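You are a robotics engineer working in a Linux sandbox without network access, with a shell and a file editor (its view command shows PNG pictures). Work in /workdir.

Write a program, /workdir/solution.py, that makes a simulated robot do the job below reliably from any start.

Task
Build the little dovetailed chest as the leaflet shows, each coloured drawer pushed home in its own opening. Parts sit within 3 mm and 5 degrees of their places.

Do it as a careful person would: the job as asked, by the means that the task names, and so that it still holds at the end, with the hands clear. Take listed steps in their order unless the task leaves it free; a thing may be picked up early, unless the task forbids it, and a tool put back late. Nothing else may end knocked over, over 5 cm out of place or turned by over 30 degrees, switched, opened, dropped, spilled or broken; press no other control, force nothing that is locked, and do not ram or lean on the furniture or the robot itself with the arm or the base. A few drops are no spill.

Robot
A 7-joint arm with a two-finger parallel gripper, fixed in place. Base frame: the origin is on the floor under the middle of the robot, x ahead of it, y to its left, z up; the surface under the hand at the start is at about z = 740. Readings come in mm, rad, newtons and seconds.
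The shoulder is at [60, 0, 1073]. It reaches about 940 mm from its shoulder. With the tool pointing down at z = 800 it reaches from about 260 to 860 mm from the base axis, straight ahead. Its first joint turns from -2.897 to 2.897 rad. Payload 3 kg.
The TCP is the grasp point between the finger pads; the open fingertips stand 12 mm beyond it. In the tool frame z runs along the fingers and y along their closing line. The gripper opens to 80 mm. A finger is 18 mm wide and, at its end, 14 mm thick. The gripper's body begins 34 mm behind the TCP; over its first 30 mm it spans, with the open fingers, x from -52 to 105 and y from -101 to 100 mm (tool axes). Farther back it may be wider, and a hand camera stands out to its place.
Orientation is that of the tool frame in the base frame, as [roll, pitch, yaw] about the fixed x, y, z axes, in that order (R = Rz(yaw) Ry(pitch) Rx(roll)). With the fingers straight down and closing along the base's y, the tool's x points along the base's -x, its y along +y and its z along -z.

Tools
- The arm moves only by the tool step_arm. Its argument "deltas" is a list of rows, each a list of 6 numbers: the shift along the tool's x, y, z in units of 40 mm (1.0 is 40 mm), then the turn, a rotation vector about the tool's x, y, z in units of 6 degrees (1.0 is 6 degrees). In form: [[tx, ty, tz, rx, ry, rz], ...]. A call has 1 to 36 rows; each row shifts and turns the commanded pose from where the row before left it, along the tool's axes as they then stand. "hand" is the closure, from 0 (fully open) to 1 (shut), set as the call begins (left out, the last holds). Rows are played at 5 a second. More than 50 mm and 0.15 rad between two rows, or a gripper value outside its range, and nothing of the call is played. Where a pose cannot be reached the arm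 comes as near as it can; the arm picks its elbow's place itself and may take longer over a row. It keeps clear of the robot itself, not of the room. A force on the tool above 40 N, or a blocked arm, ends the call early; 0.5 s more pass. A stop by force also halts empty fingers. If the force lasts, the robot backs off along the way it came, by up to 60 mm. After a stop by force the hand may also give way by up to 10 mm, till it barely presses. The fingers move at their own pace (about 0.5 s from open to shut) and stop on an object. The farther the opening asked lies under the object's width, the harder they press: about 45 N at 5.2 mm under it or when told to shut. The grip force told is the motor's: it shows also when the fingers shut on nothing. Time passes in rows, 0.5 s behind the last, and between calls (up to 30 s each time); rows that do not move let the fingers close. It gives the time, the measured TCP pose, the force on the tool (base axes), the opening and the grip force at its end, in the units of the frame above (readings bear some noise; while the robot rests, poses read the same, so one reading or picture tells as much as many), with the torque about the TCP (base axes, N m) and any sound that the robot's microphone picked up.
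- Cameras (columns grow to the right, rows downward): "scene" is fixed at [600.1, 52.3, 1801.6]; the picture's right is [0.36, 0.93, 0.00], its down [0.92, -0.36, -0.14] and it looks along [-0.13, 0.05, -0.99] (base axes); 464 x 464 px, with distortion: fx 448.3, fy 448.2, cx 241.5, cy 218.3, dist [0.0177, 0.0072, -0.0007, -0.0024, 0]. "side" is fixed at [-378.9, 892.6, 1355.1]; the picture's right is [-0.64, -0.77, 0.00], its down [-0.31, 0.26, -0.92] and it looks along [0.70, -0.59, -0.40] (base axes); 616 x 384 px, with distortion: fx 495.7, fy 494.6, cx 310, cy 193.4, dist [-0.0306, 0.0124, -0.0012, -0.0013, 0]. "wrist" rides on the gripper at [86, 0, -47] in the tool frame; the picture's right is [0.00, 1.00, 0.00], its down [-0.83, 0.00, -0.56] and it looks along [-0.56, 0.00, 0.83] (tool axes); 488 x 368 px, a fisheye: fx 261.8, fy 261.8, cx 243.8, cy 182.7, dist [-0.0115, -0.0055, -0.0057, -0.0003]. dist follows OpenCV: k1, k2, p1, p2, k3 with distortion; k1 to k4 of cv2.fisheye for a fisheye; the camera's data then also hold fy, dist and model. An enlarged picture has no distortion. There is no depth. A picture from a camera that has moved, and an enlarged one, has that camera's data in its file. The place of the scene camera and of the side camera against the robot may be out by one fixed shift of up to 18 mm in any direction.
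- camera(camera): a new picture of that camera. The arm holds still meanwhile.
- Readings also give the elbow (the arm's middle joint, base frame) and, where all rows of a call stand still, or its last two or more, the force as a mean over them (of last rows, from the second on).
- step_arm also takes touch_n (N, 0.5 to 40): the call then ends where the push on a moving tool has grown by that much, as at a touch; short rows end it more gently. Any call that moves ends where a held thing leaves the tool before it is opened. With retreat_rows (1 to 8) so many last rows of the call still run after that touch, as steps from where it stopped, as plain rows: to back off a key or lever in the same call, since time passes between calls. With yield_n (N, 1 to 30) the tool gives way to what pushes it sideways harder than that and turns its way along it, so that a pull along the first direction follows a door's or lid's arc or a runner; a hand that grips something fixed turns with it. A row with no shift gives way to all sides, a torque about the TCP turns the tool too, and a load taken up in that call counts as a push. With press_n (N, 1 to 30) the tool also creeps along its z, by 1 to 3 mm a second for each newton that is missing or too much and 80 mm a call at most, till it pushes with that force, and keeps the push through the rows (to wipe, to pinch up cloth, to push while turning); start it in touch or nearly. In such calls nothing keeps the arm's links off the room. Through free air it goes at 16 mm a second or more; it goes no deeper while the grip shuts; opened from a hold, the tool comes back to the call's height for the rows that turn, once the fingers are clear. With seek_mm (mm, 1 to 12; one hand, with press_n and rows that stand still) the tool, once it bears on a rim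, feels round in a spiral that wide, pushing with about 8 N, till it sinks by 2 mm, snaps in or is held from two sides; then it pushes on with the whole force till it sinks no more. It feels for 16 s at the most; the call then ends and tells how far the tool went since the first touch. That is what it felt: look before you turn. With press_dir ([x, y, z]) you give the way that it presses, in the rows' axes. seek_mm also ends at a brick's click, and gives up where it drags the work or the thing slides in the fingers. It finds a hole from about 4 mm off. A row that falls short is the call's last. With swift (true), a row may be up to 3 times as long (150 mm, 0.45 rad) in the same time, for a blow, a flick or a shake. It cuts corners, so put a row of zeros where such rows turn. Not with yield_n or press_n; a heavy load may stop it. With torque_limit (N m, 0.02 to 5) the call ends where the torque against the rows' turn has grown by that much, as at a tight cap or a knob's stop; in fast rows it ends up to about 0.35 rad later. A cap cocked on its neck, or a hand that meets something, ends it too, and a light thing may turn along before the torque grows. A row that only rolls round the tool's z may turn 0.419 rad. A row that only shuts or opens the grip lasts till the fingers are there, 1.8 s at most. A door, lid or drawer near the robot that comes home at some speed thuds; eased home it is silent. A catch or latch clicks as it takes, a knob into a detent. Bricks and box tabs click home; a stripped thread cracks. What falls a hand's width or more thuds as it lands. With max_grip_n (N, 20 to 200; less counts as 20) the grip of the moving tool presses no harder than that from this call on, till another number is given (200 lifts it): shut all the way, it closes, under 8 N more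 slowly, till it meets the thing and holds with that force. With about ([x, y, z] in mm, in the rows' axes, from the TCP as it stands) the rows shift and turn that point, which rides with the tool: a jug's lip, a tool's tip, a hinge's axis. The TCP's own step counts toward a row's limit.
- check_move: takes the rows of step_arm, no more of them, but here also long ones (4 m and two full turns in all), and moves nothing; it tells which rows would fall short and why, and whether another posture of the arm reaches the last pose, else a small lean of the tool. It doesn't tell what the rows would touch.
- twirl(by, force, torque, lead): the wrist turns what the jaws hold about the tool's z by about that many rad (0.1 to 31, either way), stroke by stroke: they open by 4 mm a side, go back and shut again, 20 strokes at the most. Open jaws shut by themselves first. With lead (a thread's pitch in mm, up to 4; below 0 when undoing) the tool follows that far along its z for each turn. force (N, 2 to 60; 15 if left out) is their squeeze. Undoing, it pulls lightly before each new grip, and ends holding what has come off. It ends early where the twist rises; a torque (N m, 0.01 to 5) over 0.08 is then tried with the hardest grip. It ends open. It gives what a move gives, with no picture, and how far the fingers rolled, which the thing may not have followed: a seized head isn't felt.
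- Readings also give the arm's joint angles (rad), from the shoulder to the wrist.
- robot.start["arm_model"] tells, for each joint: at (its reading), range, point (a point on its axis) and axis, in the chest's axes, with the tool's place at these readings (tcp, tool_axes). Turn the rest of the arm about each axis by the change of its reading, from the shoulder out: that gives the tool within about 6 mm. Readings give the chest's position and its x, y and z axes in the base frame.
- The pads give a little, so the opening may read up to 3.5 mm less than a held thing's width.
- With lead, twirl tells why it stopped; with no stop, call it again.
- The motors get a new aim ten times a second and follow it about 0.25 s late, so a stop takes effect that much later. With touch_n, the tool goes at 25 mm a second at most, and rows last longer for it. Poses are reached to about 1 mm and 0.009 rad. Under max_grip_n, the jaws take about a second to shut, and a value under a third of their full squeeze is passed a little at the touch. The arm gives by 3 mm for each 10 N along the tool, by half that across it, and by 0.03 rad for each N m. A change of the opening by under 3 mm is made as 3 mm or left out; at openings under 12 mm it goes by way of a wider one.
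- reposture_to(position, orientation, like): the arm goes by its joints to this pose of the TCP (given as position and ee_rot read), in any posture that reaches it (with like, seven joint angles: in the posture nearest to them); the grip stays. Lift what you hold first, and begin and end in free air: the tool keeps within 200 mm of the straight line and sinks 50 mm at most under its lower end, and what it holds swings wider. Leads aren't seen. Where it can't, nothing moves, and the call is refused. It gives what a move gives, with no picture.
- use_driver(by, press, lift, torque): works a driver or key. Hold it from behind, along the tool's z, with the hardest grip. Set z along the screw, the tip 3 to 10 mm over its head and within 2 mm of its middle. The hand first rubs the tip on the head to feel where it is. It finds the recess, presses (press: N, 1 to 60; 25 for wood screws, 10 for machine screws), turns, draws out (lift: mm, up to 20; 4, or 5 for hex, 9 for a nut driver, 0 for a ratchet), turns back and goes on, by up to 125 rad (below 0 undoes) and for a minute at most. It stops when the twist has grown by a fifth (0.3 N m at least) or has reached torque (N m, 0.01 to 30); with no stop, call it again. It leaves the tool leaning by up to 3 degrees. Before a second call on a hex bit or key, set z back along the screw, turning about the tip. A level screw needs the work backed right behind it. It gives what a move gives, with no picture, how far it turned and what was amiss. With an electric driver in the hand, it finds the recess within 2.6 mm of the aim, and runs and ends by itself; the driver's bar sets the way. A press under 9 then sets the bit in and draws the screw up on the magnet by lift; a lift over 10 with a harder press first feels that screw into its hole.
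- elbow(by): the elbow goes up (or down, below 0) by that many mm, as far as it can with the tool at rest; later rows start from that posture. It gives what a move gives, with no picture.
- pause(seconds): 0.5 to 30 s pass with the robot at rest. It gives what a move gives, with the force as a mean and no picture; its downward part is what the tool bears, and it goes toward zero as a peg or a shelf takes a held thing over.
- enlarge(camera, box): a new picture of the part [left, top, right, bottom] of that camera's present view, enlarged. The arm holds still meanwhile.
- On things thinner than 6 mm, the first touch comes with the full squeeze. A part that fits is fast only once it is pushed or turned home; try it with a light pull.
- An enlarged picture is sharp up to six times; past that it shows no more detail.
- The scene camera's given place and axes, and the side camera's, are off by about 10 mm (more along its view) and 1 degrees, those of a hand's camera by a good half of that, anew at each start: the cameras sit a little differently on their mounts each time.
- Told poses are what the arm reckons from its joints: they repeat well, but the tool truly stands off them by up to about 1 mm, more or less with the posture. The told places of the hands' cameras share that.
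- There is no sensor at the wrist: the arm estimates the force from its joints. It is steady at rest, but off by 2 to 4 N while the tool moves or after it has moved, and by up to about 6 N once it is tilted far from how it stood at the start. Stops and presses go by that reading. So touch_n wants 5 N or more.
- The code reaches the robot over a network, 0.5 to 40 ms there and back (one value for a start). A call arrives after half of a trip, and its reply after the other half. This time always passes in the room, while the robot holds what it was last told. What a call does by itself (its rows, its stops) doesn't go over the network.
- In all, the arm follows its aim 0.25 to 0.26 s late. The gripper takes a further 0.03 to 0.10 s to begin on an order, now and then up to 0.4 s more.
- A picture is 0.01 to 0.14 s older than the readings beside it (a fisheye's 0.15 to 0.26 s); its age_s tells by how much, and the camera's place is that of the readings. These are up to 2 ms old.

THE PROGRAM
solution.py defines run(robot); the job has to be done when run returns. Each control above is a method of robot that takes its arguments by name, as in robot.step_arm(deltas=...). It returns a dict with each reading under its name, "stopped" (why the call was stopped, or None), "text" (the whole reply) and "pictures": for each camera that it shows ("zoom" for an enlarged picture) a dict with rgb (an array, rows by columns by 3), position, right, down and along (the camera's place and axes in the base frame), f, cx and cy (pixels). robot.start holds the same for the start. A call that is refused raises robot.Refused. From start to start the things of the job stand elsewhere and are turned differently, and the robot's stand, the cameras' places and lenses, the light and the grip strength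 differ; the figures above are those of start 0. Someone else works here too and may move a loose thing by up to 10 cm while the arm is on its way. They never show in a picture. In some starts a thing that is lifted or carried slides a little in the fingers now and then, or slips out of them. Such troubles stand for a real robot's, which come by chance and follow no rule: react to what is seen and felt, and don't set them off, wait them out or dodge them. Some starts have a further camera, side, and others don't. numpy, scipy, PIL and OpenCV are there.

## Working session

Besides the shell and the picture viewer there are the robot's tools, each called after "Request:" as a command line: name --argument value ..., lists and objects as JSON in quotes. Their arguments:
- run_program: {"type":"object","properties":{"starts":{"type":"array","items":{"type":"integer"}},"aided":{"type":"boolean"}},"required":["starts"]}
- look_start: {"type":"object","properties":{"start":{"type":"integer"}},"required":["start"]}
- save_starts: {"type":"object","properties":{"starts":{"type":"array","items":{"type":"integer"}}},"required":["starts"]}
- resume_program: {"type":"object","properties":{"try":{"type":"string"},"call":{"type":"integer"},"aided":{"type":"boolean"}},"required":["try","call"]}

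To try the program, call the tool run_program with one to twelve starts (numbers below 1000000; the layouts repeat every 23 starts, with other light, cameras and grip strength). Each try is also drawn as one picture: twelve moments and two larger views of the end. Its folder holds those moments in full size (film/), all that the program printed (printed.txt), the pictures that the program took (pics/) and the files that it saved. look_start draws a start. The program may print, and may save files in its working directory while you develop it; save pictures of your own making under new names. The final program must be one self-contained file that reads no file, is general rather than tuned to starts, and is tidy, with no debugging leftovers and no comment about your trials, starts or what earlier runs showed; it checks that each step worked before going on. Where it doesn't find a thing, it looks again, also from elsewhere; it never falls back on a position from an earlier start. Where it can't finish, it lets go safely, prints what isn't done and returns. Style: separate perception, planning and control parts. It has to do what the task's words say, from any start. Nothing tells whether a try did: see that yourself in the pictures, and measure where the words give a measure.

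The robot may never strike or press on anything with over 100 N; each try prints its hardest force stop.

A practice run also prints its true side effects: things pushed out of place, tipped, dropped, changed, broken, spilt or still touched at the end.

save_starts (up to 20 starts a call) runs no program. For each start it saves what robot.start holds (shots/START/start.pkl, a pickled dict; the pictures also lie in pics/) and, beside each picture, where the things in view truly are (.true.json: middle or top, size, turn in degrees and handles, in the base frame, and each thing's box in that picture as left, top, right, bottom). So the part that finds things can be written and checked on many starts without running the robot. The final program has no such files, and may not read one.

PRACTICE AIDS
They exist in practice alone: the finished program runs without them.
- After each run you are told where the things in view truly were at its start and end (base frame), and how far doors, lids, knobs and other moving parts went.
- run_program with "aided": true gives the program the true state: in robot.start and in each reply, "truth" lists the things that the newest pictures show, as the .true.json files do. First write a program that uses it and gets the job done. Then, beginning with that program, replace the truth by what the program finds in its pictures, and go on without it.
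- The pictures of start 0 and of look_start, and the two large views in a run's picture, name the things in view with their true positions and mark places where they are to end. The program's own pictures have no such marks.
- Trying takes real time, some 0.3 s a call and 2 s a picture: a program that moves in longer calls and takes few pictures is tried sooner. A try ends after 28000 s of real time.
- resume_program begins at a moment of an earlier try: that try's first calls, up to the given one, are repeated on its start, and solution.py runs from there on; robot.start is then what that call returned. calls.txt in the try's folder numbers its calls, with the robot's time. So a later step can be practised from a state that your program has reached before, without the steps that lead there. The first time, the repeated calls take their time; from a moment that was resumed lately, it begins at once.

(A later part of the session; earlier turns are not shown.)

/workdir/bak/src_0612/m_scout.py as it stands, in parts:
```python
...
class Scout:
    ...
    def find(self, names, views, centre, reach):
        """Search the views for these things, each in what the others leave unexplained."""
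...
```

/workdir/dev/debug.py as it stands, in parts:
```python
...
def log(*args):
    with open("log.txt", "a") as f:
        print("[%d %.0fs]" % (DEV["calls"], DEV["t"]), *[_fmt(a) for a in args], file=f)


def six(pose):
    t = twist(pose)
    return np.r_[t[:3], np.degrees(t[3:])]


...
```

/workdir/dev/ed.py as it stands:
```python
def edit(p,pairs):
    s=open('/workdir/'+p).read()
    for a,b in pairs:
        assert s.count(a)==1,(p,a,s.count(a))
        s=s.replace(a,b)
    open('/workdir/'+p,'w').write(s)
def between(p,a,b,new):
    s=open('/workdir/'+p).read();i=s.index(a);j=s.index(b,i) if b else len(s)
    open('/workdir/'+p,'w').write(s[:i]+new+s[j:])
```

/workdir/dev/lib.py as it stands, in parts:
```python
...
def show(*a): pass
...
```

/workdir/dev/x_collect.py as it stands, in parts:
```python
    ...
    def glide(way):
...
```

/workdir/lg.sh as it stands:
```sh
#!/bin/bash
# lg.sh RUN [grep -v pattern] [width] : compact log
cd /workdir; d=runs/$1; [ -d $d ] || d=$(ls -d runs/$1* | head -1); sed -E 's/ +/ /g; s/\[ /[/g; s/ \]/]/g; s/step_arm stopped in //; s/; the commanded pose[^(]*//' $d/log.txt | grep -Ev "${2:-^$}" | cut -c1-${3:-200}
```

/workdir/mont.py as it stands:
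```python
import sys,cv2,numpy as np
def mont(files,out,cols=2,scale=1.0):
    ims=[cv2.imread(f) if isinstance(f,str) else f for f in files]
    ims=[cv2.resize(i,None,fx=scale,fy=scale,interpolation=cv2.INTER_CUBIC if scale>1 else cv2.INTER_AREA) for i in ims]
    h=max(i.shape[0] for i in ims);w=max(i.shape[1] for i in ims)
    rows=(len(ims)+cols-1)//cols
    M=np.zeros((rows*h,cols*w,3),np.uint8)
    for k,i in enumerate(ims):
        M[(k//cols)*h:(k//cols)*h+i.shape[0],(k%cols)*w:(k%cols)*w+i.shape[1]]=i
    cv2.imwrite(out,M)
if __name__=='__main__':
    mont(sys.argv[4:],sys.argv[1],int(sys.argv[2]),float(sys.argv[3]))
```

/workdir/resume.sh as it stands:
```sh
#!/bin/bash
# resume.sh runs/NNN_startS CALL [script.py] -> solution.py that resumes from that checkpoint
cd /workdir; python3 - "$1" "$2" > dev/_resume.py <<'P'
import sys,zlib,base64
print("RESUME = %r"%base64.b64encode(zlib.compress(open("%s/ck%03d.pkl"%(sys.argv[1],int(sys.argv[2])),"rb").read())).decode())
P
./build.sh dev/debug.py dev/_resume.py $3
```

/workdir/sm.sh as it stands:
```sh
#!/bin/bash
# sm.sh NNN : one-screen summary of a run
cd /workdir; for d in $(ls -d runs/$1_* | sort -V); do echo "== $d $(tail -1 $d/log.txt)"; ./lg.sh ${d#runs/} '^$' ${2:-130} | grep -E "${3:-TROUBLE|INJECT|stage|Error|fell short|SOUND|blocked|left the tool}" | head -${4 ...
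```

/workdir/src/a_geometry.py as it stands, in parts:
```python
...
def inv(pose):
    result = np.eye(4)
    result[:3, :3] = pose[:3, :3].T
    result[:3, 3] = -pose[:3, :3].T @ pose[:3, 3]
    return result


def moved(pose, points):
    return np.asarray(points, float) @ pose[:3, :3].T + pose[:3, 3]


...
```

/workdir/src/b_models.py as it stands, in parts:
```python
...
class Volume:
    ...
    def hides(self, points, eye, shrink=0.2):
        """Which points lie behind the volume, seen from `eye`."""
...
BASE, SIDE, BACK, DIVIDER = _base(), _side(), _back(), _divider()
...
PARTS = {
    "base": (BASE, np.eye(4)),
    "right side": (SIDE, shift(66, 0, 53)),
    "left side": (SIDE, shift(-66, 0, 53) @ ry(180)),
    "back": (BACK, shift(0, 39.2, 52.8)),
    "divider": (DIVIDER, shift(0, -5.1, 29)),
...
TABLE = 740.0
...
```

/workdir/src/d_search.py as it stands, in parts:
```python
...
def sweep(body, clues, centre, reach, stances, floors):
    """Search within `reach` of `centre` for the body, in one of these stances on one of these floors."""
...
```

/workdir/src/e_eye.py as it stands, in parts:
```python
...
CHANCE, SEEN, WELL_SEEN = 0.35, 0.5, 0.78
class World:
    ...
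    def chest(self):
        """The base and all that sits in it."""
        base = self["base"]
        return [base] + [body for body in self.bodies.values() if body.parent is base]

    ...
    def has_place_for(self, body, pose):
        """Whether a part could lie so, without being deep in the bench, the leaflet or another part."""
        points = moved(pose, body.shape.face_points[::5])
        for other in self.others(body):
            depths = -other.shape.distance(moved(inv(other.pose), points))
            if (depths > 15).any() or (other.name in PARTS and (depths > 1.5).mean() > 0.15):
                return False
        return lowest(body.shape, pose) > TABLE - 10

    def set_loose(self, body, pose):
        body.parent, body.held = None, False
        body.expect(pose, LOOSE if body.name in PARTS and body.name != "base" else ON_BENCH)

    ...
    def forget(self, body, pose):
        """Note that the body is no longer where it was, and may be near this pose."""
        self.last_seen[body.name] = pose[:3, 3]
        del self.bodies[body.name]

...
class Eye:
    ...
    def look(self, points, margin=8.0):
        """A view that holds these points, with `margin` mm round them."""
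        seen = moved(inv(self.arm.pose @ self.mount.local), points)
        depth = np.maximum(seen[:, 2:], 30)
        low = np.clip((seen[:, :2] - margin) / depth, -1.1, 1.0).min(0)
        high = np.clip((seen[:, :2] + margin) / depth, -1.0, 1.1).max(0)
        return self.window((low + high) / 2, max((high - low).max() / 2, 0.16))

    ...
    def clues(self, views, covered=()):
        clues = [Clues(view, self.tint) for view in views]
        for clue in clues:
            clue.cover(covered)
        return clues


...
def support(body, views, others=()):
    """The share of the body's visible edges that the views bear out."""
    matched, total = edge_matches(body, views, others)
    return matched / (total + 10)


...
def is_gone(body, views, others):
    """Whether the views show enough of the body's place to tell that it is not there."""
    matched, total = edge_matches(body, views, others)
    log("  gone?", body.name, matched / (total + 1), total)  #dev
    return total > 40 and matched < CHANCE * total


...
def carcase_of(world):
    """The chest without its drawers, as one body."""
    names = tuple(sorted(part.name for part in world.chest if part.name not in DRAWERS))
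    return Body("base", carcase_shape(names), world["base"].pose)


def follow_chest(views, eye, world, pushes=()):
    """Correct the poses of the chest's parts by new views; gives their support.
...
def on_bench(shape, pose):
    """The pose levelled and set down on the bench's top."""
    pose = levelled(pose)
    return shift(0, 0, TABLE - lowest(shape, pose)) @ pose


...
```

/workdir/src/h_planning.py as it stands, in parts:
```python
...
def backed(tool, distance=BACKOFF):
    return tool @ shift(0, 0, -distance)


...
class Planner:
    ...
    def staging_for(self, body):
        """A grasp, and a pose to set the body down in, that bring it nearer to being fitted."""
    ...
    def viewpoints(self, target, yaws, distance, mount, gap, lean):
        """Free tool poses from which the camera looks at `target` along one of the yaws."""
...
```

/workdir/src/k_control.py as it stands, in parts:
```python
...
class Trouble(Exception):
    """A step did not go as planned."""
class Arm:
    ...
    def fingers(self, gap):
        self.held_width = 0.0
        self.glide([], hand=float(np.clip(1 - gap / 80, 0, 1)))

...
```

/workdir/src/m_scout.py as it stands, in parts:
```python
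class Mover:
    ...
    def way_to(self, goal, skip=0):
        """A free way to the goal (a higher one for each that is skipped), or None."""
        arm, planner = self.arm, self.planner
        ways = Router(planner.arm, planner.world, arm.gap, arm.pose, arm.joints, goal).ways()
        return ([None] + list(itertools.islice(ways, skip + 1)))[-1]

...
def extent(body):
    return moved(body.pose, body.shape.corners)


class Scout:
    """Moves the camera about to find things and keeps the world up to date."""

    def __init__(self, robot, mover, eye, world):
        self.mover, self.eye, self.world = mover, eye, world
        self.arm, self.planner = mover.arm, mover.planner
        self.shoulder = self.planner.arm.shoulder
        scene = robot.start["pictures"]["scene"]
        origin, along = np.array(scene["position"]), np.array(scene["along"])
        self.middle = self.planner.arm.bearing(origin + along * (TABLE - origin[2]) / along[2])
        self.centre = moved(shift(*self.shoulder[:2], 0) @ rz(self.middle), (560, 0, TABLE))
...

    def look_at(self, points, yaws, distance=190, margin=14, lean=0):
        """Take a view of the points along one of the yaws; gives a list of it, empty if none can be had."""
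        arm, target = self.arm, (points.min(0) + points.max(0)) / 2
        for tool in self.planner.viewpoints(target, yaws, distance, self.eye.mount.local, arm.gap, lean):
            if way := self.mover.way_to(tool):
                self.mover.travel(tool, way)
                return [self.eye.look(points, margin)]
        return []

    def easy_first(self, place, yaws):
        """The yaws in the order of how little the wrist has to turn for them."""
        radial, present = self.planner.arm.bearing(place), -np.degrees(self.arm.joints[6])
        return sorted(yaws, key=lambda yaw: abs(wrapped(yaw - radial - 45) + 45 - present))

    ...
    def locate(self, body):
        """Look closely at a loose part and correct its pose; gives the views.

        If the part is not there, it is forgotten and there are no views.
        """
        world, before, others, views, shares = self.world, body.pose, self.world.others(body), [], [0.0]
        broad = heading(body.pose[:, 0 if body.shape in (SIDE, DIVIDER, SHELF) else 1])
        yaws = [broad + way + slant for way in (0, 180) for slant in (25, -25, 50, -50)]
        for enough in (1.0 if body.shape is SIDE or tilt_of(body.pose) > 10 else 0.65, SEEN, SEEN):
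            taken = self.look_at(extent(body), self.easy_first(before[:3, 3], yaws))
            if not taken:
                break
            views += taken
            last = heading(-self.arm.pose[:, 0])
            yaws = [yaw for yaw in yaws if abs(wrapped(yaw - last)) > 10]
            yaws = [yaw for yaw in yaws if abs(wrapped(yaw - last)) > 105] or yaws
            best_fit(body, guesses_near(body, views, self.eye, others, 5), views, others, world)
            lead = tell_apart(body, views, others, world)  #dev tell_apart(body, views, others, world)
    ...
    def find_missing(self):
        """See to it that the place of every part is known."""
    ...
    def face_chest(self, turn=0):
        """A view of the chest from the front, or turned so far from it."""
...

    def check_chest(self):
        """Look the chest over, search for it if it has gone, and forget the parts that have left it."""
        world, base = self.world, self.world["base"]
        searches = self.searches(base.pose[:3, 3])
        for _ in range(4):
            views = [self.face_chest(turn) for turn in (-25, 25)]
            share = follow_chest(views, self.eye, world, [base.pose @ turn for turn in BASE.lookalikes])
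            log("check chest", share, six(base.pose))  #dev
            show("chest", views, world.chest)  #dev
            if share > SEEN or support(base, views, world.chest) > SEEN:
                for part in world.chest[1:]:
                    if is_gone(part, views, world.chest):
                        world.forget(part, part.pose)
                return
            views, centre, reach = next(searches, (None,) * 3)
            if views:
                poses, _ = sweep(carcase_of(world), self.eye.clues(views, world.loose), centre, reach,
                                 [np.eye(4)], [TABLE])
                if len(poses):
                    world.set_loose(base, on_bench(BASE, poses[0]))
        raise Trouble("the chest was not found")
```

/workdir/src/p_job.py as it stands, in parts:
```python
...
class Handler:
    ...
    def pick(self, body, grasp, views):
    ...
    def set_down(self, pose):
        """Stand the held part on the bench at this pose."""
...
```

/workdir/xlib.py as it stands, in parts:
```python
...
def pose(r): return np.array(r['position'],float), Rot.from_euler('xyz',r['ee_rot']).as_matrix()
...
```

Request:
run_program --starts '[21,22,25,27,30,31]'

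```text
start 21: the program ran to its end; ended at 2764 s after 974 calls; force stops 0; side effects: none; picture: runs/035_start21/film.png
truly, at the start (base frame, mm): chest base middle [326.0, 575.0, 753.0], turned -141.0 degrees; chest side middle [60.0, 829.0, 803.0], turned 147.0 degrees; chest side middle [113.0, 794.0, 803.0], turned -33.0 degrees; chest back panel middle [50.0, 725.0, 791.0], turned -33.0 degrees; chest divider middle [102.0, 586.0, 772.0], turned -33.0 degrees; chest shelf middle [-21.0, 659.0, 772.0], turned -174.0 degrees; chest top middle [206.0, 708.0, 768.0], turned 139.0 degrees; red brad drawer middle [568.0, 418.0, 769.0], turned 136.0 degrees; yellow brad drawer middle [296.0, 299.0, 765.0], turned 48.0 degrees; blue brad drawer middle [466.0, 324.0, 769.0], turned 148.0 degrees; green brad drawer middle [441.0, 440.0, 769.0], turned 163.0 degrees
truly, at the end (base frame, mm): chest base middle [269.0, 490.0, 753.0], turned 180.0 degrees; chest side middle [335.0, 489.0, 806.0], turned 0.0 degrees; chest side middle [202.0, 490.0, 806.0], turned 180.0 degrees; chest back panel middle [268.0, 450.0, 806.0], turned 0.0 degrees; chest divider middle [269.0, 495.0, 782.0], turned 0.0 degrees; chest shelf middle [269.0, 507.0, 824.0], turned 1.0 degrees; chest top middle [268.0, 489.0, 864.0], turned 180.0 degrees; red brad drawer middle [568.0, 418.0, 769.0], turned 136.0 degrees; yellow brad drawer middle [296.0, 299.0, 765.0], turned 48.0 degrees; blue brad drawer middle [466.0, 324.0, 769.0], turned 148.0 degrees; green brad drawer middle [441.0, 440.0, 769.0], turned 163.0 degrees; drawer board middle [472.0, 337.0, 745.0], turned -44.0 degrees; carcase board middle [89.0, 702.0, 751.0], turned -33.0 degrees; chest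 leaflet middle [497.0, 793.0, 873.0], turned -45.0 degrees
<run_path>.Trouble: the chest was not found

start 22: the program ran to its end; ended at 1490 s after 738 calls; force stops 0; side effects: none; picture: runs/035_start22/film.png
truly, at the start (base frame, mm): chest base middle [302.0, 538.0, 753.0], turned 73.0 degrees; chest side middle [14.0, 822.0, 803.0], turned 143.0 degrees; chest side middle [65.0, 784.0, 803.0], turned -37.0 degrees; chest back panel middle [-3.0, 719.0, 791.0], turned -37.0 degrees; chest divider middle [39.0, 577.0, 772.0], turned -37.0 degrees; chest shelf middle [-79.0, 638.0, 772.0], turned 152.0 degrees; chest top middle [189.0, 741.0, 768.0], turned 57.0 degrees; red brad drawer middle [601.0, 309.0, 765.0], turned -45.0 degrees; yellow brad drawer middle [346.0, 319.0, 769.0], turned 43.0 degrees; blue brad drawer middle [419.0, 239.0, 769.0], turned -48.0 degrees; green brad drawer middle [454.0, 421.0, 769.0], turned 6.0 degrees; drawer board middle [433.0, 322.0, 745.0], turned -48.0 degrees
truly, at the end (base frame, mm): chest base middle [242.0, 482.0, 753.0], turned 162.0 degrees; chest side middle [305.0, 462.0, 806.0], turned -18.0 degrees; chest side middle [179.0, 502.0, 806.0], turned 163.0 degrees; chest back panel middle [231.0, 444.0, 806.0], turned -18.0 degrees; chest divider middle [244.0, 487.0, 782.0], turned -17.0 degrees; chest shelf middle [243.0, 487.0, 824.0], turned 162.0 degrees; chest top middle [242.0, 482.0, 864.0], turned 162.0 degrees; red brad drawer middle [276.0, 484.0, 784.0], turned 162.0 degrees; yellow brad drawer middle [215.0, 503.0, 784.0], turned 162.0 degrees; blue brad drawer middle [276.0, 483.0, 827.0], turned 162.0 degrees; green brad drawer middle [215.0, 503.0,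 827.0], turned 162.0 degrees; carcase board middle [34.0, 694.0, 751.0], turned -37.0 degrees; chest leaflet middle [448.0, 781.0, 873.0], turned -49.0 degrees; drawer board middle [433.0, 322.0, 745.0], turned -48.0 degrees

start 25: the program ran to its end; ended at 1542 s after 782 calls; force stops 0; side effects: none; picture: runs/035_start25/film.png
truly, at the start (base frame, mm): chest base middle [271.0, 528.0, 753.0], turned -109.0 degrees; chest side middle [53.0, 853.0, 803.0], turned 139.0 degrees; chest side middle [101.0, 811.0, 803.0], turned -41.0 degrees; chest back panel middle [29.0, 751.0, 791.0], turned -41.0 degrees; chest divider middle [62.0, 606.0, 772.0], turned -41.0 degrees; chest shelf middle [-96.0, 736.0, 772.0], turned 1.0 degrees; chest top middle [195.0, 768.0, 768.0], turned 51.0 degrees; red brad drawer middle [586.0, 364.0, 769.0], turned -60.0 degrees; yellow brad drawer middle [331.0, 256.0, 765.0], turned -11.0 degrees; blue brad drawer middle [396.0, 189.0, 765.0], turned -56.0 degrees; green brad drawer middle [411.0, 460.0, 766.0], turned -122.0 degrees; drawer board middle [462.0, 344.0, 745.0], turned -45.0 degrees
truly, at the end (base frame, mm): chest base middle [242.0, 469.0, 753.0], turned 147.0 degrees; chest side middle [297.0, 432.0, 806.0], turned -33.0 degrees; chest side middle [187.0, 504.0, 806.0], turned 147.0 degrees; chest back panel middle [221.0, 435.0, 806.0], turned -33.0 degrees; chest divider middle [245.0, 473.0, 782.0], turned -33.0 degrees; chest shelf middle [245.0, 472.0, 824.0], turned 147.0 degrees; chest top middle [242.0, 468.0, 864.0], turned -33.0 degrees; red brad drawer middle [275.0, 461.0, 784.0], turned 147.0 degrees; yellow brad drawer middle [223.0, 495.0, 784.0], turned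 147.0 degrees; blue brad drawer middle [275.0, 461.0, 827.0], turned 147.0 degrees; green brad drawer middle [223.0, 495.0, 827.0], turned 147.0 degrees; carcase board middle [65.0, 723.0, 751.0], turned -41.0 degrees; chest leaflet middle [546.0, 695.0, 873.0], turned -37.0 degrees; drawer board middle [462.0, 344.0, 745.0], turned -45.0 degrees

start 27: the program ran to its end; ended at 792 s after 321 calls; force stops 0; side effects: none; picture: runs/035_start27/film.png
truly, at the start (base frame, mm): chest base middle [291.0, 436.0, 753.0], turned 39.0 degrees; chest side middle [56.0, 795.0, 803.0], turned 141.0 degrees; chest side middle [106.0, 754.0, 803.0], turned -39.0 degrees; chest back panel middle [36.0, 693.0, 791.0], turned -39.0 degrees; chest divider middle [73.0, 548.0, 772.0], turned -39.0 degrees; chest shelf middle [-61.0, 633.0, 772.0], turned -90.0 degrees; chest top middle [219.0, 692.0, 768.0], turned -145.0 degrees; red brad drawer middle [598.0, 282.0, 766.0], turned -172.0 degrees; yellow brad drawer middle [360.0, 269.0, 769.0], turned 104.0 degrees; blue brad drawer middle [506.0, 161.0, 769.0], turned -25.0 degrees; green brad drawer middle [465.0, 409.0, 769.0], turned -157.0 degrees; carcase board middle [72.0, 666.0, 751.0], turned -39.0 degrees
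truly, at the end (base frame, mm): chest base middle [290.0, 433.0, 753.0], turned 144.0 degrees; chest side middle [343.0, 394.0, 806.0], turned -36.0 degrees; chest side middle [165.0, 719.0, 768.0], turned -55.0 degrees; chest back panel middle [36.0, 693.0, 791.0], turned -39.0 degrees; chest divider middle [73.0, 548.0, 772.0], turned -39.0 degrees; chest shelf middle [-61.0, 633.0, 772.0], turned -90.0 degrees; chest top middle [220.0, 692.0, 768.0], turned -145.0 degrees; red brad drawer middle [598.0, 282.0, 766.0], turned -172.0 degrees; yellow brad drawer middle [360.0, 269.0, 769.0], turned 104.0 degrees; blue brad drawer middle [506.0, 161.0, 769.0], turned -25.0 degrees; green brad drawer middle [465.0, 409.0, 769.0], turned -157.0 degrees; carcase board middle [72.0, 666.0, 751.0], turned -39.0 degrees; chest leaflet middle [541.0, 676.0, 873.0], turned -47.0 degrees
<run_path>.Trouble: the right side cannot be gripped

start 30: the program ran to its end; ended at 1248 s after 489 calls; force stops 0; side effects: none; picture: runs/035_start30/film.png
truly, at the start (base frame, mm): chest base middle [639.0, 140.0, 753.0], turned -104.0 degrees; chest side middle [627.0, 508.0, 803.0], turned 92.0 degrees; chest side middle [630.0, 444.0, 803.0], turned -88.0 degrees; chest back panel middle [537.0, 455.0, 791.0], turned -88.0 degrees; chest divider middle [454.0, 332.0, 772.0], turned -88.0 degrees; chest shelf middle [425.0, 519.0, 772.0], turned 95.0 degrees; chest top middle [603.0, 345.0, 768.0], turned 2.0 degrees; red brad drawer middle [604.0, -240.0, 769.0], turned -80.0 degrees; yellow brad drawer middle [457.0, -73.0, 769.0], turned 168.0 degrees; blue brad drawer middle [460.0, -219.0, 769.0], turned -137.0 degrees; green brad drawer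 middle [649.0, -129.0, 769.0], turned -41.0 degrees; carcase board middle [541.0, 410.0, 751.0], turned -88.0 degrees
truly, at the end (base frame, mm): chest base middle [637.0, 131.0, 753.0], turned -16.0 degrees; chest side middle [574.0, 149.0, 806.0], turned 164.0 degrees; chest side middle [701.0, 112.0, 806.0], turned -16.0 degrees; chest back panel middle [648.0, 168.0, 806.0], turned 164.0 degrees; chest divider middle [631.0, 195.0, 756.0], turned -106.0 degrees; chest shelf middle [425.0, 519.0, 772.0], turned 95.0 degrees; chest top middle [603.0, 345.0, 768.0], turned 2.0 degrees; red brad drawer middle [604.0, -240.0, 769.0], turned -80.0 degrees; yellow brad drawer middle [457.0, -73.0, 769.0], turned 168.0 degrees; blue brad drawer middle [460.0, -219.0, 769.0], turned -137.0 degrees; green brad drawer middle [649.0, -129.0, 769.0], turned -41.0 degrees; chest leaflet middle [840.0, 90.0, 873.0], turned -91.0 degrees; drawer board middle [541.0, -146.0, 745.0], turned -106.0 degrees
<run_path>.Trouble: the divider cannot be gripped

start 31: the program ran to its end; ended at 1241 s after 660 calls; force stops 0; side effects: none; picture: runs/035_start31/film.png
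truly, at the start (base frame, mm): chest base middle [412.0, 536.0, 753.0], turned 118.0 degrees; chest side middle [133.0, 777.0, 803.0], turned 141.0 degrees; chest side middle [183.0, 737.0, 803.0], turned -39.0 degrees; chest back panel middle [114.0, 674.0, 791.0], turned -39.0 degrees; chest divider middle [152.0, 531.0, 772.0], turned -39.0 degrees; chest shelf middle [36.0, 614.0, 772.0], turned 90.0 degrees; chest top middle [241.0, 652.0, 768.0], turned 51.0 degrees; red brad drawer middle [656.0, 263.0, 769.0], turned -48.0 degrees; yellow brad drawer middle [428.0, 239.0, 769.0], turned 4.0 degrees; blue brad drawer middle [573.0, 178.0, 768.0], turned 6.0 degrees; green brad drawer middle [545.0, 422.0, 769.0], turned -145.0 degrees; carcase board middle [150.0, 648.0, 751.0], turned -39.0 degrees
truly, at the end (base frame, mm): chest base middle [321.0, 447.0, 753.0], turned 133.0 degrees; chest side middle [366.0, 398.0, 806.0], turned -47.0 degrees; chest side middle [275.0, 495.0, 806.0], turned 133.0 degrees; chest back panel middle [292.0, 419.0, 806.0], turned -47.0 degrees; chest divider middle [324.0, 450.0, 782.0], turned -47.0 degrees; chest shelf middle [324.0, 449.0, 824.0], turned -47.0 degrees; chest top middle [321.0, 446.0, 864.0], turned 133.0 degrees; red brad drawer middle [351.0, 432.0, 784.0], turned 133.0 degrees; yellow brad drawer middle [308.0, 477.0, 784.0], turned 133.0 degrees; blue brad drawer middle [351.0, 431.0, 827.0], turned 133.0 degrees; green brad drawer middle [308.0, 476.0, 827.0], turned 133.0 degrees; chest leaflet middle [603.0, 666.0, 873.0], turned -36.0 degrees; carcase board middle [150.0, 648.0, 751.0], turned -39.0 degrees; drawer board middle [547.0, 306.0, 745.0], turned -49.0 degrees
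```

```bash
cd /workdir && ./sm.sh 035 110 'TROUBLE|INJECT|stage|Error|fell short|blocked|left the tool' 13 | grep -v "has slipped out"
```

```text
== runs/035_start21 [974 2764s] cpu 764.00
[178 329s] INJECT divider (167.60 589.90 920.80) 0.00
[241 465s] INJECT shelf (72.80 652.60 822.70) 0.00
[306 622s] INJECT top (265.50 482.90 908.70) 0.00
[378 903s] fell short False (129.75 14.37) [1.93 -0.01 0.11 1.83 0.02 1.57 -0.02]
[380 904s] TROUBLE it found no way there; nothing moved
[438 1102s] fell short False (130.36 14.32) [1.88 -0. 0.17 1.84 0. 1.56 -0.]
[440 1103s] TROUBLE it found no way there; nothing moved
[492 1256s] TROUBLE the chest was not found
[547 1435s] TROUBLE the chest was not found
[600 1601s] TROUBLE the chest was not found
== runs/035_start22 [738 1490s] cpu 480.24
[128 286s] INJECT back (26.90 700.90 856.70) 0.00
[190 400s] INJECT divider (162.20 572.40 921.50) 0.00
[212 468s] stage divider 41.20 [-10. 22. -0.] 0.00 [295.29 646.71 743. -56.05 76.77 56.05]
[230 500s] stage divider 41.20 [-13.04 0. 0.] 30.00 [175.29 586.71 780.9 -84.28 37.29 -37.29]
[248 538s] TROUBLE the divider is not where it was
[271 609s] stage divider 41.20 [-10. 0. 0.] 19.34 [295.19 646.61 743. -56.11 76.74 56.11]
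[292 664s] stage divider 41.20 [-13.04 0. 0.] 30.00 [175.19 586.61 780.9 -84.3 37.22 -37.22]
[295 673s] TROUBLE the divider does not look as it did
[305 689s] TROUBLE the divider is not where it was
[327 755s] stage divider 41.20 [-13.18 22. -0.] 37.00 [205.16 616.43 780.9 18.26 117.78 117.78]
[346 800s] stage divider 6 [0. -33. 12.] 32.00 [325.16 586.43 760.6 -0. -0. -137.63]
== runs/035_start25 [782 1542s] cpu 512.39
[66 187s] INJECT right side (196.40 693.40 893.70) 0.00
[139 368s] stage right side 62 [-10.18 0. 57.] 29.78 [338.06 612.42 791.7 0. 0. 146.45]
[239 486s] stage divider 41.20 [-14.54 0. 0.] 31.42 [338.91 612.59 780.9 87.16 -26.39 -26.39]
[259 528s] TROUBLE the divider is not where it was
[282 595s] stage divider 41.20 [-13.06 -22. 0.] 45.00 [339.03 522.32 780.9 -67.47 72.03 -72.03]
[292 611s] INJECT divider (311.50 608.40 812.10) 0.00
[314 681s] stage divider 41.20 [-13.06 -22. 0.] 45.00 [339.09 522.27 780.9 -67.47 72.03 -72.03]
[374 772s] INJECT shelf (-41.30 737.10 823.60) 0.00
[444 909s] INJECT top (205.00 706.00 811.40) 0.00
== runs/035_start27 [321 792s] cpu 306.80
[57 165s] STOPPED row 5: the held thing left the tool(-0.20 0.40 0.20)
[120 281s] TROUBLE the right side cannot be gripped
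[143 346s] TROUBLE the right side cannot be gripped
[165 398s] TROUBLE the right side cannot be gripped
[188 458s] TROUBLE the right side cannot be gripped
[210 510s] TROUBLE the right side cannot be gripped
[233 571s] TROUBLE the right side cannot be gripped
[255 625s] TROUBLE the right side cannot be gripped
[277 682s] TROUBLE the right side cannot be gripped
[299 738s] TROUBLE the right side cannot be gripped
[321 792s] TROUBLE the right side cannot be gripped
== runs/035_start30 [489 1248s] cpu 450.20
[57 156s] STOPPED row 3: the held thing left the tool(0.30 -0.70 -1.60)
[210 373s] INJECT divider (598.20 218.00 919.10) 0.00
[259 541s] TROUBLE the divider is not where it was
[290 631s] TROUBLE the divider cannot be gripped
[316 712s] TROUBLE the divider cannot be gripped
[339 786s] TROUBLE the divider cannot be gripped
[364 861s] TROUBLE the divider cannot be gripped
[393 945s] TROUBLE the divider cannot be gripped
[419 1029s] TROUBLE the divider cannot be gripped
[441 1098s] TROUBLE the divider cannot be gripped
[464 1171s] TROUBLE the divider cannot be gripped
== runs/035_start31 [660 1240s] cpu 419.79
[61 159s] INJECT right side (194.80 717.90 860.20) 0.00
[244 435s] INJECT shelf (276.20 582.20 910.00) 0.00
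[344 617s] STOPPED row 4: the held thing left the tool(0.00 -0.70 -2.10)
[420 769s] INJECT yellow (444.30 254.40 813.20) 0.00
[496 910s] INJECT blue (533.80 368.40 879.50) 0.00
[518 967s] stage blue 36 [-22. -26. 0.] 60.00 [446.65 502.94 788. -60.16 81.89 -81.89]
[526 984s] STOPPED row 4: the held thing left the tool(-1.90 0.70 -2.00)
```

```bash
cd /workdir && ./lg.sh 035_start27 'paint|calib|find|gone|line up|watch|probe|slide|entered' 140 | awk -F'[[ ]' '$2>=50 && $2<=143' | head -32; ls runs/035_start27 | grep -E '^o(07|1[0-4])' | tr '\n' ' '; ./lg.sh 035_start30 'paint|calib|find|gone|line up|watch|probe|slide|entered' 140 | awk -F'[[ ]' '$2>=210 && $2<=316' | head -40
```

```text
[52 159s] hover right side 0.83 (0.11 0.11)
[55 162s] grip right side 11.80 [-0.6 0. 0.3]
[57 165s] STOPPED row 5: the held thing left the tool(-0.20 0.40 0.20)
[57 165s] TROUBLE the part has slipped out of the fingers
[57 165s] checkpoint 1
[65 175s] check chest 0.87 [291.23 435.66 752.98 -0.08 0.01 39.53]
[72 192s] candidates right side ((0.72 0.69) (0.78 0.78) (0.80 0.77) (0.01 0.00))
[74 209s] locate right side (0.88) 103.05 [165.06 718.48 767.64 24.76 77.1 -34.76]
[76 213s] locate right side (0.88 0.83) 206.65 [165.12 718.47 767.52 24.77 77.05 -34.75]
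[78 217s] locate left side (0.82) 97.44 [56.03 794.76 802.72 -60.54 -169.43 -0.12]
[80 225s] locate left side (0.82 0.87) 115.02 [56.11 794.87 802.71 -60.48 -169.48 -0.06]
[80 225s] grasp left side 0.00 [0. -0. -26.] 0.00
[83 231s] hover left side 0.74 (0.19 0.09)
[86 234s] grip left side 11.80 [-1.2 -0.2 1.]
[106 254s] inspect left side [-0.13 0.14 -0.36 -0.18 0.04 -0.41]
[106 254s] checkpoint 2
[106 254s] site cost 0.70
[106 254s] site [291.21 436.13 753. -0.04 -0.06 144.39]
[106 254s] move chest 20 20
[112 264s] grip left side 11.80 [0.2 0. 1.5]
[116 271s] follow chest 0.52 0.80
[118 275s] locate right side (0.86) 83.29 [165.38 718.48 767.76 24.81 77.14 -34.82]
[120 281s] locate right side (0.86 0.84) 188.19 [165.14 718.56 767.78 24.78 77.04 -34.77]
[120 281s] TROUBLE the right side cannot be gripped
[120 281s] checkpoint 2
[128 295s] check chest 0.80 [289.88 433.32 752.92 -0.02 -0.03 144.02]
[134 307s] candidates right side ((0.62 0.62) (0.79 0.74) (0.82 0.75) (0.06 0.05))
[136 328s] locate right side (0.87) 106.00 [165.2 718.68 767.81 24.78 77.01 -34.61]
[139 338s] locate right side (0.87 0.80) 207.51 [165.12 718.55 767.63 24.72 76.99 -34.79]
[141 340s] locate right side (0.82) 101.16 [164.69 718.54 767.35 24.79 77.1 -34.77]
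[143 346s] locate right side (0.82 0.84) 184.24 [164.95 718.56 767.62 24.8 77.1 -34.8]
[143 346s] TROUBLE the right side cannot be gripped
o072_seek.jpg o074_locate_right_side.jpg o076_locate_right_side.jpg o078_locate_left_side.jpg o102_watch.jpg o106_watch.jpg o109_watch.jpg o116_watch.jpg o118_locate_right_side.jpg o120_locate_right_side.jpg o128_chest.jpg o134_seek.jpg o136_locate_right_side.jpg o139_locate_right_side.jpg o141_locate_right_side.jpg o143_locate_right_side.jpg [210 373s] INJECT divider (598.20 218.00 919.10) 0.00
[210 378s] STOPPED step_arm injected drop (0.20 -0.60 -1.10)
[210 378s] TROUBLE the part has slipped out of the fingers
[210 378s] checkpoint 4
[218 390s] check chest 0.80 [636.92 130.84 752.75 0.04 0.01 -16.14]
[224 406s] candidates divider ((0.72 0.63) (0.46 0.45) (0.70 0.66) (0.10 0.08))
[227 440s] locate divider (0.63) 23.80 [629.12 194.1 755.74 -116.44 -88.29 -47.74]
[229 447s] locate divider (0.59 0.00) 6.59 [628.23 192.41 755.4 -116.73 -86.43 -48.44]
[231 450s] locate divider (0.76 0.00 0.00) 16.85 [630.45 194.95 756.39 -116.63 -87.68 -47.85]
[234 461s] locate divider (0.58) 1.97 [628.08 192.64 755.48 -84.13 111.98 34.98]
[236 467s] locate divider (0.58 0.00) 1.34 [628.07 192.62 755.47 -84.1 112. 34.99]
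[238 470s] locate divider (0.74 0.00 0.00) 13.74 [630.51 194.9 756.28 -84.43 112.21 34.77]
[240 474s] locate divider (0.26) 4.40 [748.7 220.4 784.93 9.63 -0.32 -171.86]
[250 488s] candidates divider ((0.65 0.61))
[252 510s] locate divider (0.50) 3.37 [753.06 -12.27 767.13 -179.68 0.41 -2.94]
[254 517s] locate divider (0.48 0.34) 4.89 [753.5 -12.16 766.7 0.08 -1.79 -0.56]
[257 532s] locate divider (0.46 0.52 0.46) 16.61 [757.34 -12.22 765.1 -179.32 0.88 15.06]
[257 532s] site cost 0.00
[257 532s] site ()
[259 541s] locate divider (0.32) 2.60 [763.28 -15.63 760.02 177.89 -4.37 -18.64]
[259 541s] TROUBLE the divider is not where it was
[259 541s] checkpoint 4
[267 551s] check chest 0.80 [637.24 130.91 752.62 0.12 0. -16.15]
[273 566s] candidates divider ((0.67 0.53) (0.55 0.54) (0.70 0.68) (0.24 0.23))
[275 590s] locate divider (0.51) 2.83 [760.23 -6.71 765.82 0.29 32.79 -0.51]
[277 596s] locate divider (0.49 0.41) 4.53 [759.9 -6.46 765.54 0.27 30.61 -0.46]
[280 607s] locate divider (0.73 0.68 0.69) 14.56 [766.46 -1.97 757.08 -160.28 0.65 81.07]
[282 610s] locate divider (0.64) 9.59 [768.37 -5.02 786.81 4.57 39.24 0.74]
[284 616s] locate divider (0.56 0.48) 12.53 [765.54 -11.58 794.83 0.19 33. -0.61]
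[286 620s] locate divider (0.53 0.49 0.48) 24.35 [765.38 -12.04 795.04 0.12 32.85 -0.62]
[286 620s] site cost 0.00
[286 620s] site ()
[288 625s] locate divider (0.61) 30.99 [759.6 -6.47 802.18 0.14 48.87 -0.64]
[290 631s] locate divider (0.57 0.54) 3.72 [765.49 -7.02 801.77 0.19 45.06 -0.6]
[290 631s] TROUBLE the divider cannot be gripped
[290 631s] checkpoint 4
[299 648s] check chest 0.80 [637.04 130.85 752.73 0.13 0.02 -16.13]
[305 663s] candidates divider ((0.65 0.60) (0.60 0.47) (0.69 0.67) (0.21 0.20))
[307 684s] locate divider (0.52) 0.87 [758.81 -1.7 769.42 -169.07 0.49 58.21]
[309 689s] locate divider (0.52 0.48) 10.84 [763.84 -1.55 772.3 -170.07 0.86 58.5]
```

```bash
cd /workdir && python3 - <<'P'
import cv2,numpy as np
fs=['035_start27/o074_locate_right_side','035_start27/o076_locate_right_side','035_start30/o227_locate_divider','035_start30/o229_locate_divider','035_start30/o231_locate_divider','035_start30/o280_locate_divider']
ims=[cv2.resize(cv2.imread('runs/'+f+'.jpg'),(430,430),interpolation=cv2.INTER_AREA) for f in fs]
cv2.imwrite('v/a.png',np.vstack([np.hstack(ims[:3]),np.hstack(ims[3:])]))
P
```

```text
(no output)
```

View /workdir/v/a.png

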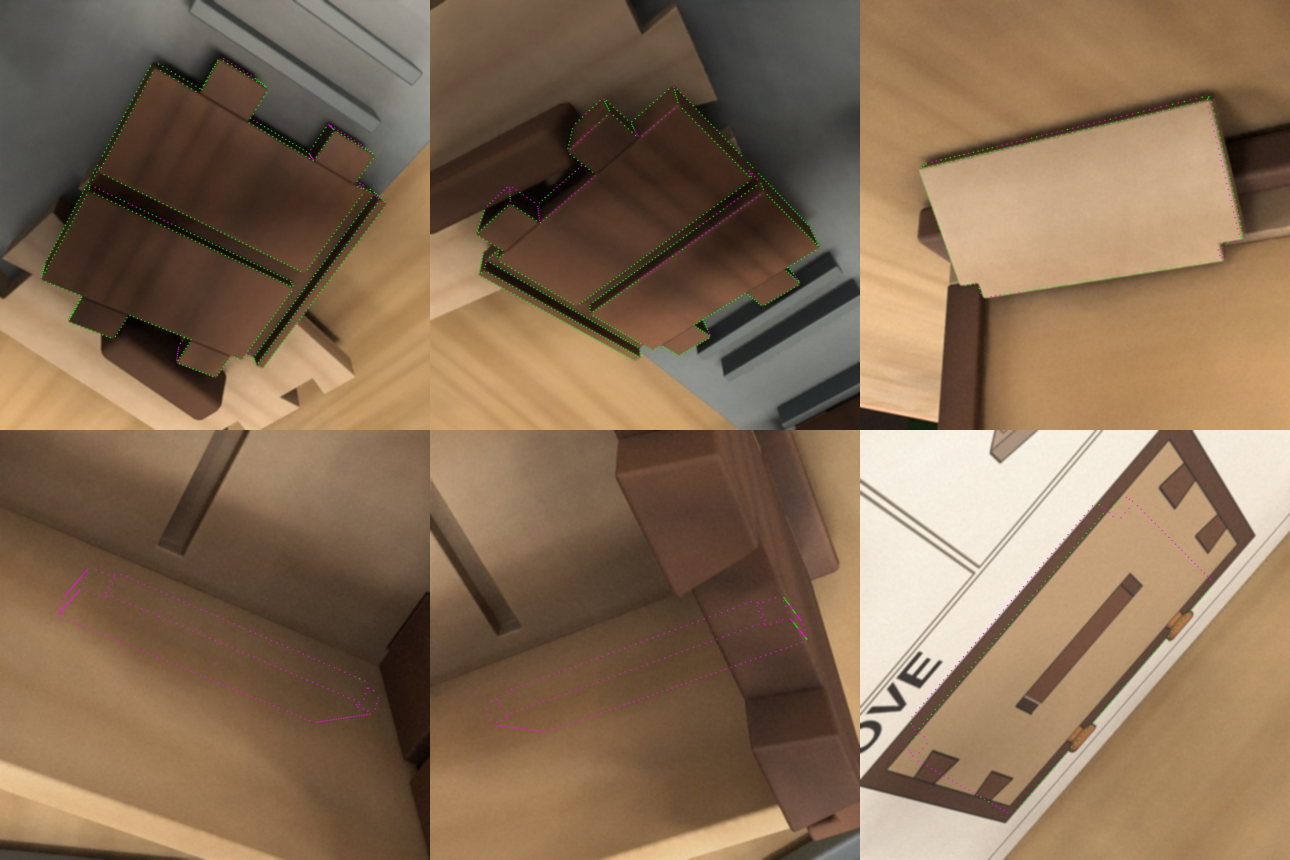

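```bash
cd /workdir && X='paint|calib|find|gone|line up|watch|probe|slide|entered|checkpoint|candid|check chest'; ./lg.sh 035_start22 "$X" 130 | awk -F'[[ ]' '$2>=210 && $2<=345' | grep -E "stage|hover|grip|set down|landed|STOP|SOUND|locate" | awk '!/locate/ || p!~/locate/ {print} {p=$0}' | cut -c1-120; echo; ./lg.sh 035_start25 "$X" 130 | awk -F'[[ ]' '$2>=200 && $2<=260' | awk '!/locate/ || p!~/locate/ {print} {p=$0}'| cut -c1-120
```

```text
[210 462s] locate divider (0.73) 3.38 [85.49 432.55 742.77 -126.32 2.05 126.47]
[212 468s] stage divider 41.20 [-10. 22. -0.] 0.00 [295.29 646.71 743. -56.05 76.77 56.05]
[215 473s] hover divider 0.79 (0.29 0.07)
[218 477s] grip divider 40.30 [-0.1 -0.7 1.1]
[221 485s] set down 0.68 [-0.5 0.18 -0.23 -0.18 -0.14 -0.03]
[224 489s] landed [-0.3 -0.6 5.4] [0.09 0.32 -0.48 0.02 0.03 0.03]
[228 493s] locate divider (0.72) 17.87 [295.24 647.39 743.12 -56.16 76.08 56.16]
[230 500s] stage divider 41.20 [-13.04 0. 0.] 30.00 [175.29 586.71 780.9 -84.28 37.29 -37.29]
[233 508s] hover divider 0.80 (0.41 0.05)
[236 512s] grip divider 40.30 [0.7 1.2 -0.5]
[239 520s] set down 0.81 [-0.74 -0.02 -0.53 0.05 0.1 -0.07]
[242 524s] landed [0.1 -1.5 6.2] [0.17 0.19 0.14 -0.2 0.17 0.12]
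[246 530s] locate divider (0.42) 0.12 [174.97 587.89 775.44 85.92 -28.7 -28.83]
[271 609s] stage divider 41.20 [-10. 0. 0.] 19.34 [295.19 646.61 743. -56.11 76.74 56.11]
[275 625s] hover divider 0.80 (0.17 0.24)
[278 628s] grip divider 40.30 [0.2 1.5 2.5]
[283 648s] set down 0.69 [-0.25 0.12 -0.36 0. 0.49 -0.09]
[286 652s] landed [-0.1 -0.1 5.3] [-0.48 0.56 -0.77 -0.09 -0.01 0.29]
[290 656s] locate divider (0.77) 23.46 [295.8 647.52 743.49 -55.7 76.52 55.83]
[292 664s] stage divider 41.20 [-13.04 0. 0.] 30.00 [175.19 586.61 780.9 -84.3 37.22 -37.22]
[295 673s] hover divider 0.00 (0.37 0.32)
[305 689s] locate divider (0.13) 0.70 [301.59 654.64 743.58 77.14 44.8 -91.22]
[327 755s] stage divider 41.20 [-13.18 22. -0.] 37.00 [205.16 616.43 780.9 18.26 117.78 117.78]
[330 768s] hover divider 0.86 (0.03 0.55)
[333 772s] grip divider 40.30 [-0.2 1.5 2.5]
[336 779s] set down 0.79 [0.28 -0.04 -0.39 0.06 -0.16 -0.09]
[339 783s] landed [-0.5 -0.4 5.4] [-0.62 0.22 0.06 -0.16 -0.17 0.03]
[343 791s] locate divider (0.76) 18.54 [202.35 616.72 781.18 15.63 117.24 116.53]

[235 478s] inspect back [0.14 0.12 0.02 0.22 -0.26 -0.1]
[237 480s] locate divider (0.88) 21.13 [74.33 593.12 757.11 36.35 93.82 -31.52]
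[239 486s] stage divider 41.20 [-14.54 0. 0.] 31.42 [338.91 612.59 780.9 87.16 -26.39 -26.39]
[242 496s] hover divider 0.86 (0.21 0.12)
[245 500s] grip divider 39.80 [-1. 2. -0.2]
[248 508s] set down 0.89 [-0.19 -0.07 -0.55 -0.3 0.04 0.17]
[251 512s] landed [-2. 0.7 3.3] [0.07 -0.34 0.18 0.06 -0.14 0.08]
[255 519s] locate divider (0.44) 5.35 [327.42 615.11 778.57 93.45 -27.22 -18.47]
[259 528s] TROUBLE the divider is not where it was
```

```bash
cd /workdir && ./lg.sh 035_start21 'paint|calib|find|line up|probe|slide|entered|checkpoint' 130 | awk -F'[[ ]' '$2>=290 && $2<=400' | head -24; python3 mont.py v/a.png 2 0.24 $(ls runs/035_start21/o3*chest.jpg | head -4)
```

```text
[290 601s] watch 0.75 0.82 [266.25 482.49 753.09 174.67] [0. 0.12 -0. -0. -0.18 0.04]
[294 605s] watch 0.85 0 [266.08 482.32 752.84 174.68] 
[294 605s] inspect shelf [0.53 0.91 -0.1 -0.05 -0.03 -0.05]
[294 605s] gone? shelf 0.88 655.28
[296 610s] locate top (0.91) inf [205.92 707.23 768.47 0.04 0.04 139.44]
[296 610s] grasp top 0.00 [0. 0. 9.5] 0.00
[299 618s] hover top 0.90 (0.08 0.07)
[302 621s] grip top 14.00 [0.8 0.9 0.2]
[306 622s] INJECT top (265.50 482.90 908.70) 0.00
[306 629s] STOPPED step_arm injected drop (3.60 0.80 0.00)
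[306 629s] TROUBLE the part has slipped out of the fingers
[315 651s] check chest 0.51 [266.3 482.95 752.99 -0.07 0.09 174.67]
[315 651s] gone? right side 0.55 713.93
[315 651s] gone? left side 0.51 575.20
[315 651s] gone? back 0.25 265.36
[315 651s] gone? divider 0.77 89.70
[315 651s] gone? shelf 0.34 691.38
[321 668s] gone? yellow 0.78 946.98
[321 668s] gone? green 0.69 506.94
[321 668s] gone? blue 0.59 223.21
[321 668s] gone? red 0.00 0.00
[321 668s] candidates back ((0.42 0.35) (0.31 0.30) (0.44 0.41) (0.30 0.29))
[323 699s] locate back (0.30) inf [251.04 457.57 804.08 108.16 -33.17 -128.14]
[325 702s] locate back (0.48) inf [343.33 269.23 784.15 -5.51 5.7 139.61]
```

View /workdir/v/a.png

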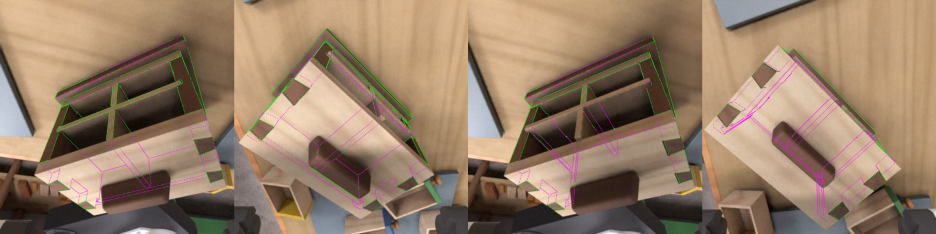

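```bash
cd /workdir && python3 - <<'P'
exec(open('dev/ed.py').read())
s=open('src/m_scout.py').read()
a=s.index("    def check_chest(self):")
s=s[:a]+'''    def find_chest(self):
        """Correct the chest's pose, searching for it if it has gone; gives views of it."""
        world, base = self.world, self.world["base"]
        searches = self.searches(base.pose[:3, 3])
        for _ in range(4):
            views = [self.face_chest(turn) for turn in (-25, 25)]
            share = follow_chest(views, self.eye, world, [base.pose @ turn for turn in BASE.lookalikes])
            log("check chest", share, six(base.pose))  #dev
            show("chest", views, world.chest)  #dev
            if share > SEEN or support(base, views, world.chest) > SEEN:
                return views
            views, centre, reach = next(searches, (None,) * 3)
            if views:
                poses, _ = sweep(carcase_of(world), self.eye.clues(views, world.loose), centre, reach,
                                 [np.eye(4)], [TABLE])
                if len(poses):
                    world.set_loose(base, on_bench(BASE, poses[0]))
        raise Trouble("the chest was not found")

    def check_chest(self):
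        """Look the chest over, and forget the parts that have left it."""
        world, views = self.world, self.find_chest()
        # A part that has fallen onto the chest hides others, so it has to be found first.
        self.find_missing()
        for part in world.chest[1:]:
            if is_gone(part, views, world.chest + world.loose):
                world.forget(part, part.pose)
'''
open('src/m_scout.py','w').write(s)
edit('src/m_scout.py',[
('''    def look_at(self, points, yaws, distance=190, margin=14, lean=0):
        """Take a view of the points along one of the yaws; gives a list of it, empty if none can be had."""
        arm, target = self.arm, (points.min(0) + points.max(0)) / 2
        for tool in self.planner.viewpoints(target, yaws, distance, self.eye.mount.local, arm.gap, lean):
            if way := self.mover.way_to(tool):
''','''    def look_at(self, points, yaws, distance=190, margin=14, lean=0, past=()):
        """Take a view of the points along one of the yaws, and past these bodies.

        Gives a list of the view, empty if none can be had.
        """
        arm, target, mount = self.arm, (points.min(0) + points.max(0)) / 2, self.eye.mount.local
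        for tool in self.planner.viewpoints(target, yaws, distance, mount, arm.gap, lean):
            if hidden_share(points, (tool @ mount)[:3, 3], past) < 0.6 and (way := self.mover.way_to(tool)):
'''),
("self.easy_first(before[:3, 3], yaws))","self.easy_first(before[:3, 3], yaws), past=others)"),
('''

class Scout:''','''

def hidden_share(points, eye, bodies):
    """The share of the points that the bodies hide from `eye`."""
    hidden = np.zeros(len(points), bool)
    for body in bodies:
        hidden |= body.shape.hides(moved(inv(body.pose), points), moved(inv(body.pose), eye), 2.0)
    return hidden.mean()


class Scout:'''),
])
edit('src/e_eye.py',[("""            if (depths > 15).any() or (other.name in PARTS and (depths > 1.5).mean() > 0.15):
                return False
""","""            # The leaflet's drawings of the parts must not be taken for them.
            limit = -6.0 if other.name == "leaflet" else 1.5 if other.name in PARTS else np.inf
            if (depths > limit).mean() > 0.2:
                return False
""")])
P
grep -n "def moved" -A4 src/a_geometry.py; ls runs/035_start25/ck*; cat > dev/s_rel.py <<'P'
def SCRIPT(b):
    h,arm,w=b.handler,b.arm,b.world;body=w["divider"]
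    def let_go(part=None):
        def peek(tag):
            v=b.eye.look(extent(part),25);show(tag,[v],[part]);log(tag,support(part,[v]),arm.gap,arm.force,six(arm.pose))
        peek("a");arm.fingers(h.grasp.opening);peek("b");arm.glide([backed(arm.pose,15)],step=15,rest=2);peek("c");arm.glide([backed(arm.pose,30)],step=15,rest=2);peek("d")
    h.let_go=let_go
    views=h.find(body);g,pose=b.planner.staging_for(body);log("stage",g.tool[:3,3],six(pose));h.pick(body,g,views);h.set_down(pose)
P
./resume.sh runs/035_start25 235 dev/s_rel.py
```

```text
57:def moved(pose, points):
58-    return np.asarray(points, float) @ pose[:3, :3].T + pose[:3, 3]
59-
60-
61-def about(point, motion):
runs/035_start25/ck051.pkl
runs/035_start25/ck066.pkl
runs/035_start25/ck125.pkl
runs/035_start25/ck187.pkl
runs/035_start25/ck235.pkl
runs/035_start25/ck259.pkl
runs/035_start25/ck292.pkl
runs/035_start25/ck358.pkl
runs/035_start25/ck374.pkl
runs/035_start25/ck432.pkl
runs/035_start25/ck444.pkl
runs/035_start25/ck495.pkl
runs/035_start25/ck511.pkl
runs/035_start25/ck576.pkl
runs/035_start25/ck606.pkl
runs/035_start25/ck659.pkl
runs/035_start25/ck672.pkl
runs/035_start25/ck730.pkl
```

Request:
resume_program --try "035_start25" --call 235

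```text
start 25: the program ran to its end; ended at 524 s after 30 calls; force stops 0; side effects: none; picture: runs/036_start25/film.png
truly, at the start (base frame, mm): chest base middle [271.0, 528.0, 753.0], turned -109.0 degrees; chest side middle [53.0, 853.0, 803.0], turned 139.0 degrees; chest side middle [101.0, 811.0, 803.0], turned -41.0 degrees; chest back panel middle [29.0, 751.0, 791.0], turned -41.0 degrees; chest divider middle [62.0, 606.0, 772.0], turned -41.0 degrees; chest shelf middle [-96.0, 736.0, 772.0], turned 1.0 degrees; chest top middle [195.0, 768.0, 768.0], turned 51.0 degrees; red brad drawer middle [586.0, 364.0, 769.0], turned -60.0 degrees; yellow brad drawer middle [331.0, 256.0, 765.0], turned -11.0 degrees; blue brad drawer middle [396.0, 189.0, 765.0], turned -56.0 degrees; green brad drawer middle [411.0, 460.0, 766.0], turned -122.0 degrees; drawer board middle [462.0, 344.0, 745.0], turned -45.0 degrees
truly, at the end (base frame, mm): chest base middle [245.0, 471.0, 753.0], turned 146.0 degrees; chest side middle [299.0, 434.0, 806.0], turned -33.0 degrees; chest side middle [190.0, 508.0, 806.0], turned 146.0 degrees; chest back panel middle [223.0, 438.0, 806.0], turned -34.0 degrees; chest divider middle [339.0, 612.0, 781.0], turned -34.0 degrees; chest shelf middle [-96.0, 736.0, 772.0], turned 1.0 degrees; chest top middle [195.0, 768.0, 768.0], turned 51.0 degrees; red brad drawer middle [586.0, 364.0, 769.0], turned -60.0 degrees; yellow brad drawer middle [331.0, 256.0, 765.0], turned -11.0 degrees; blue brad drawer middle [396.0, 189.0, 765.0], turned -56.0 degrees; green brad drawer middle [411.0, 460.0, 766.0], turned -122.0 degrees; chest leaflet middle [546.0, 695.0, 873.0], turned -37.0 degrees;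 carcase board middle [65.0, 723.0, 751.0], turned -41.0 degrees; drawer board middle [462.0, 344.0, 745.0], turned -45.0 degrees
```

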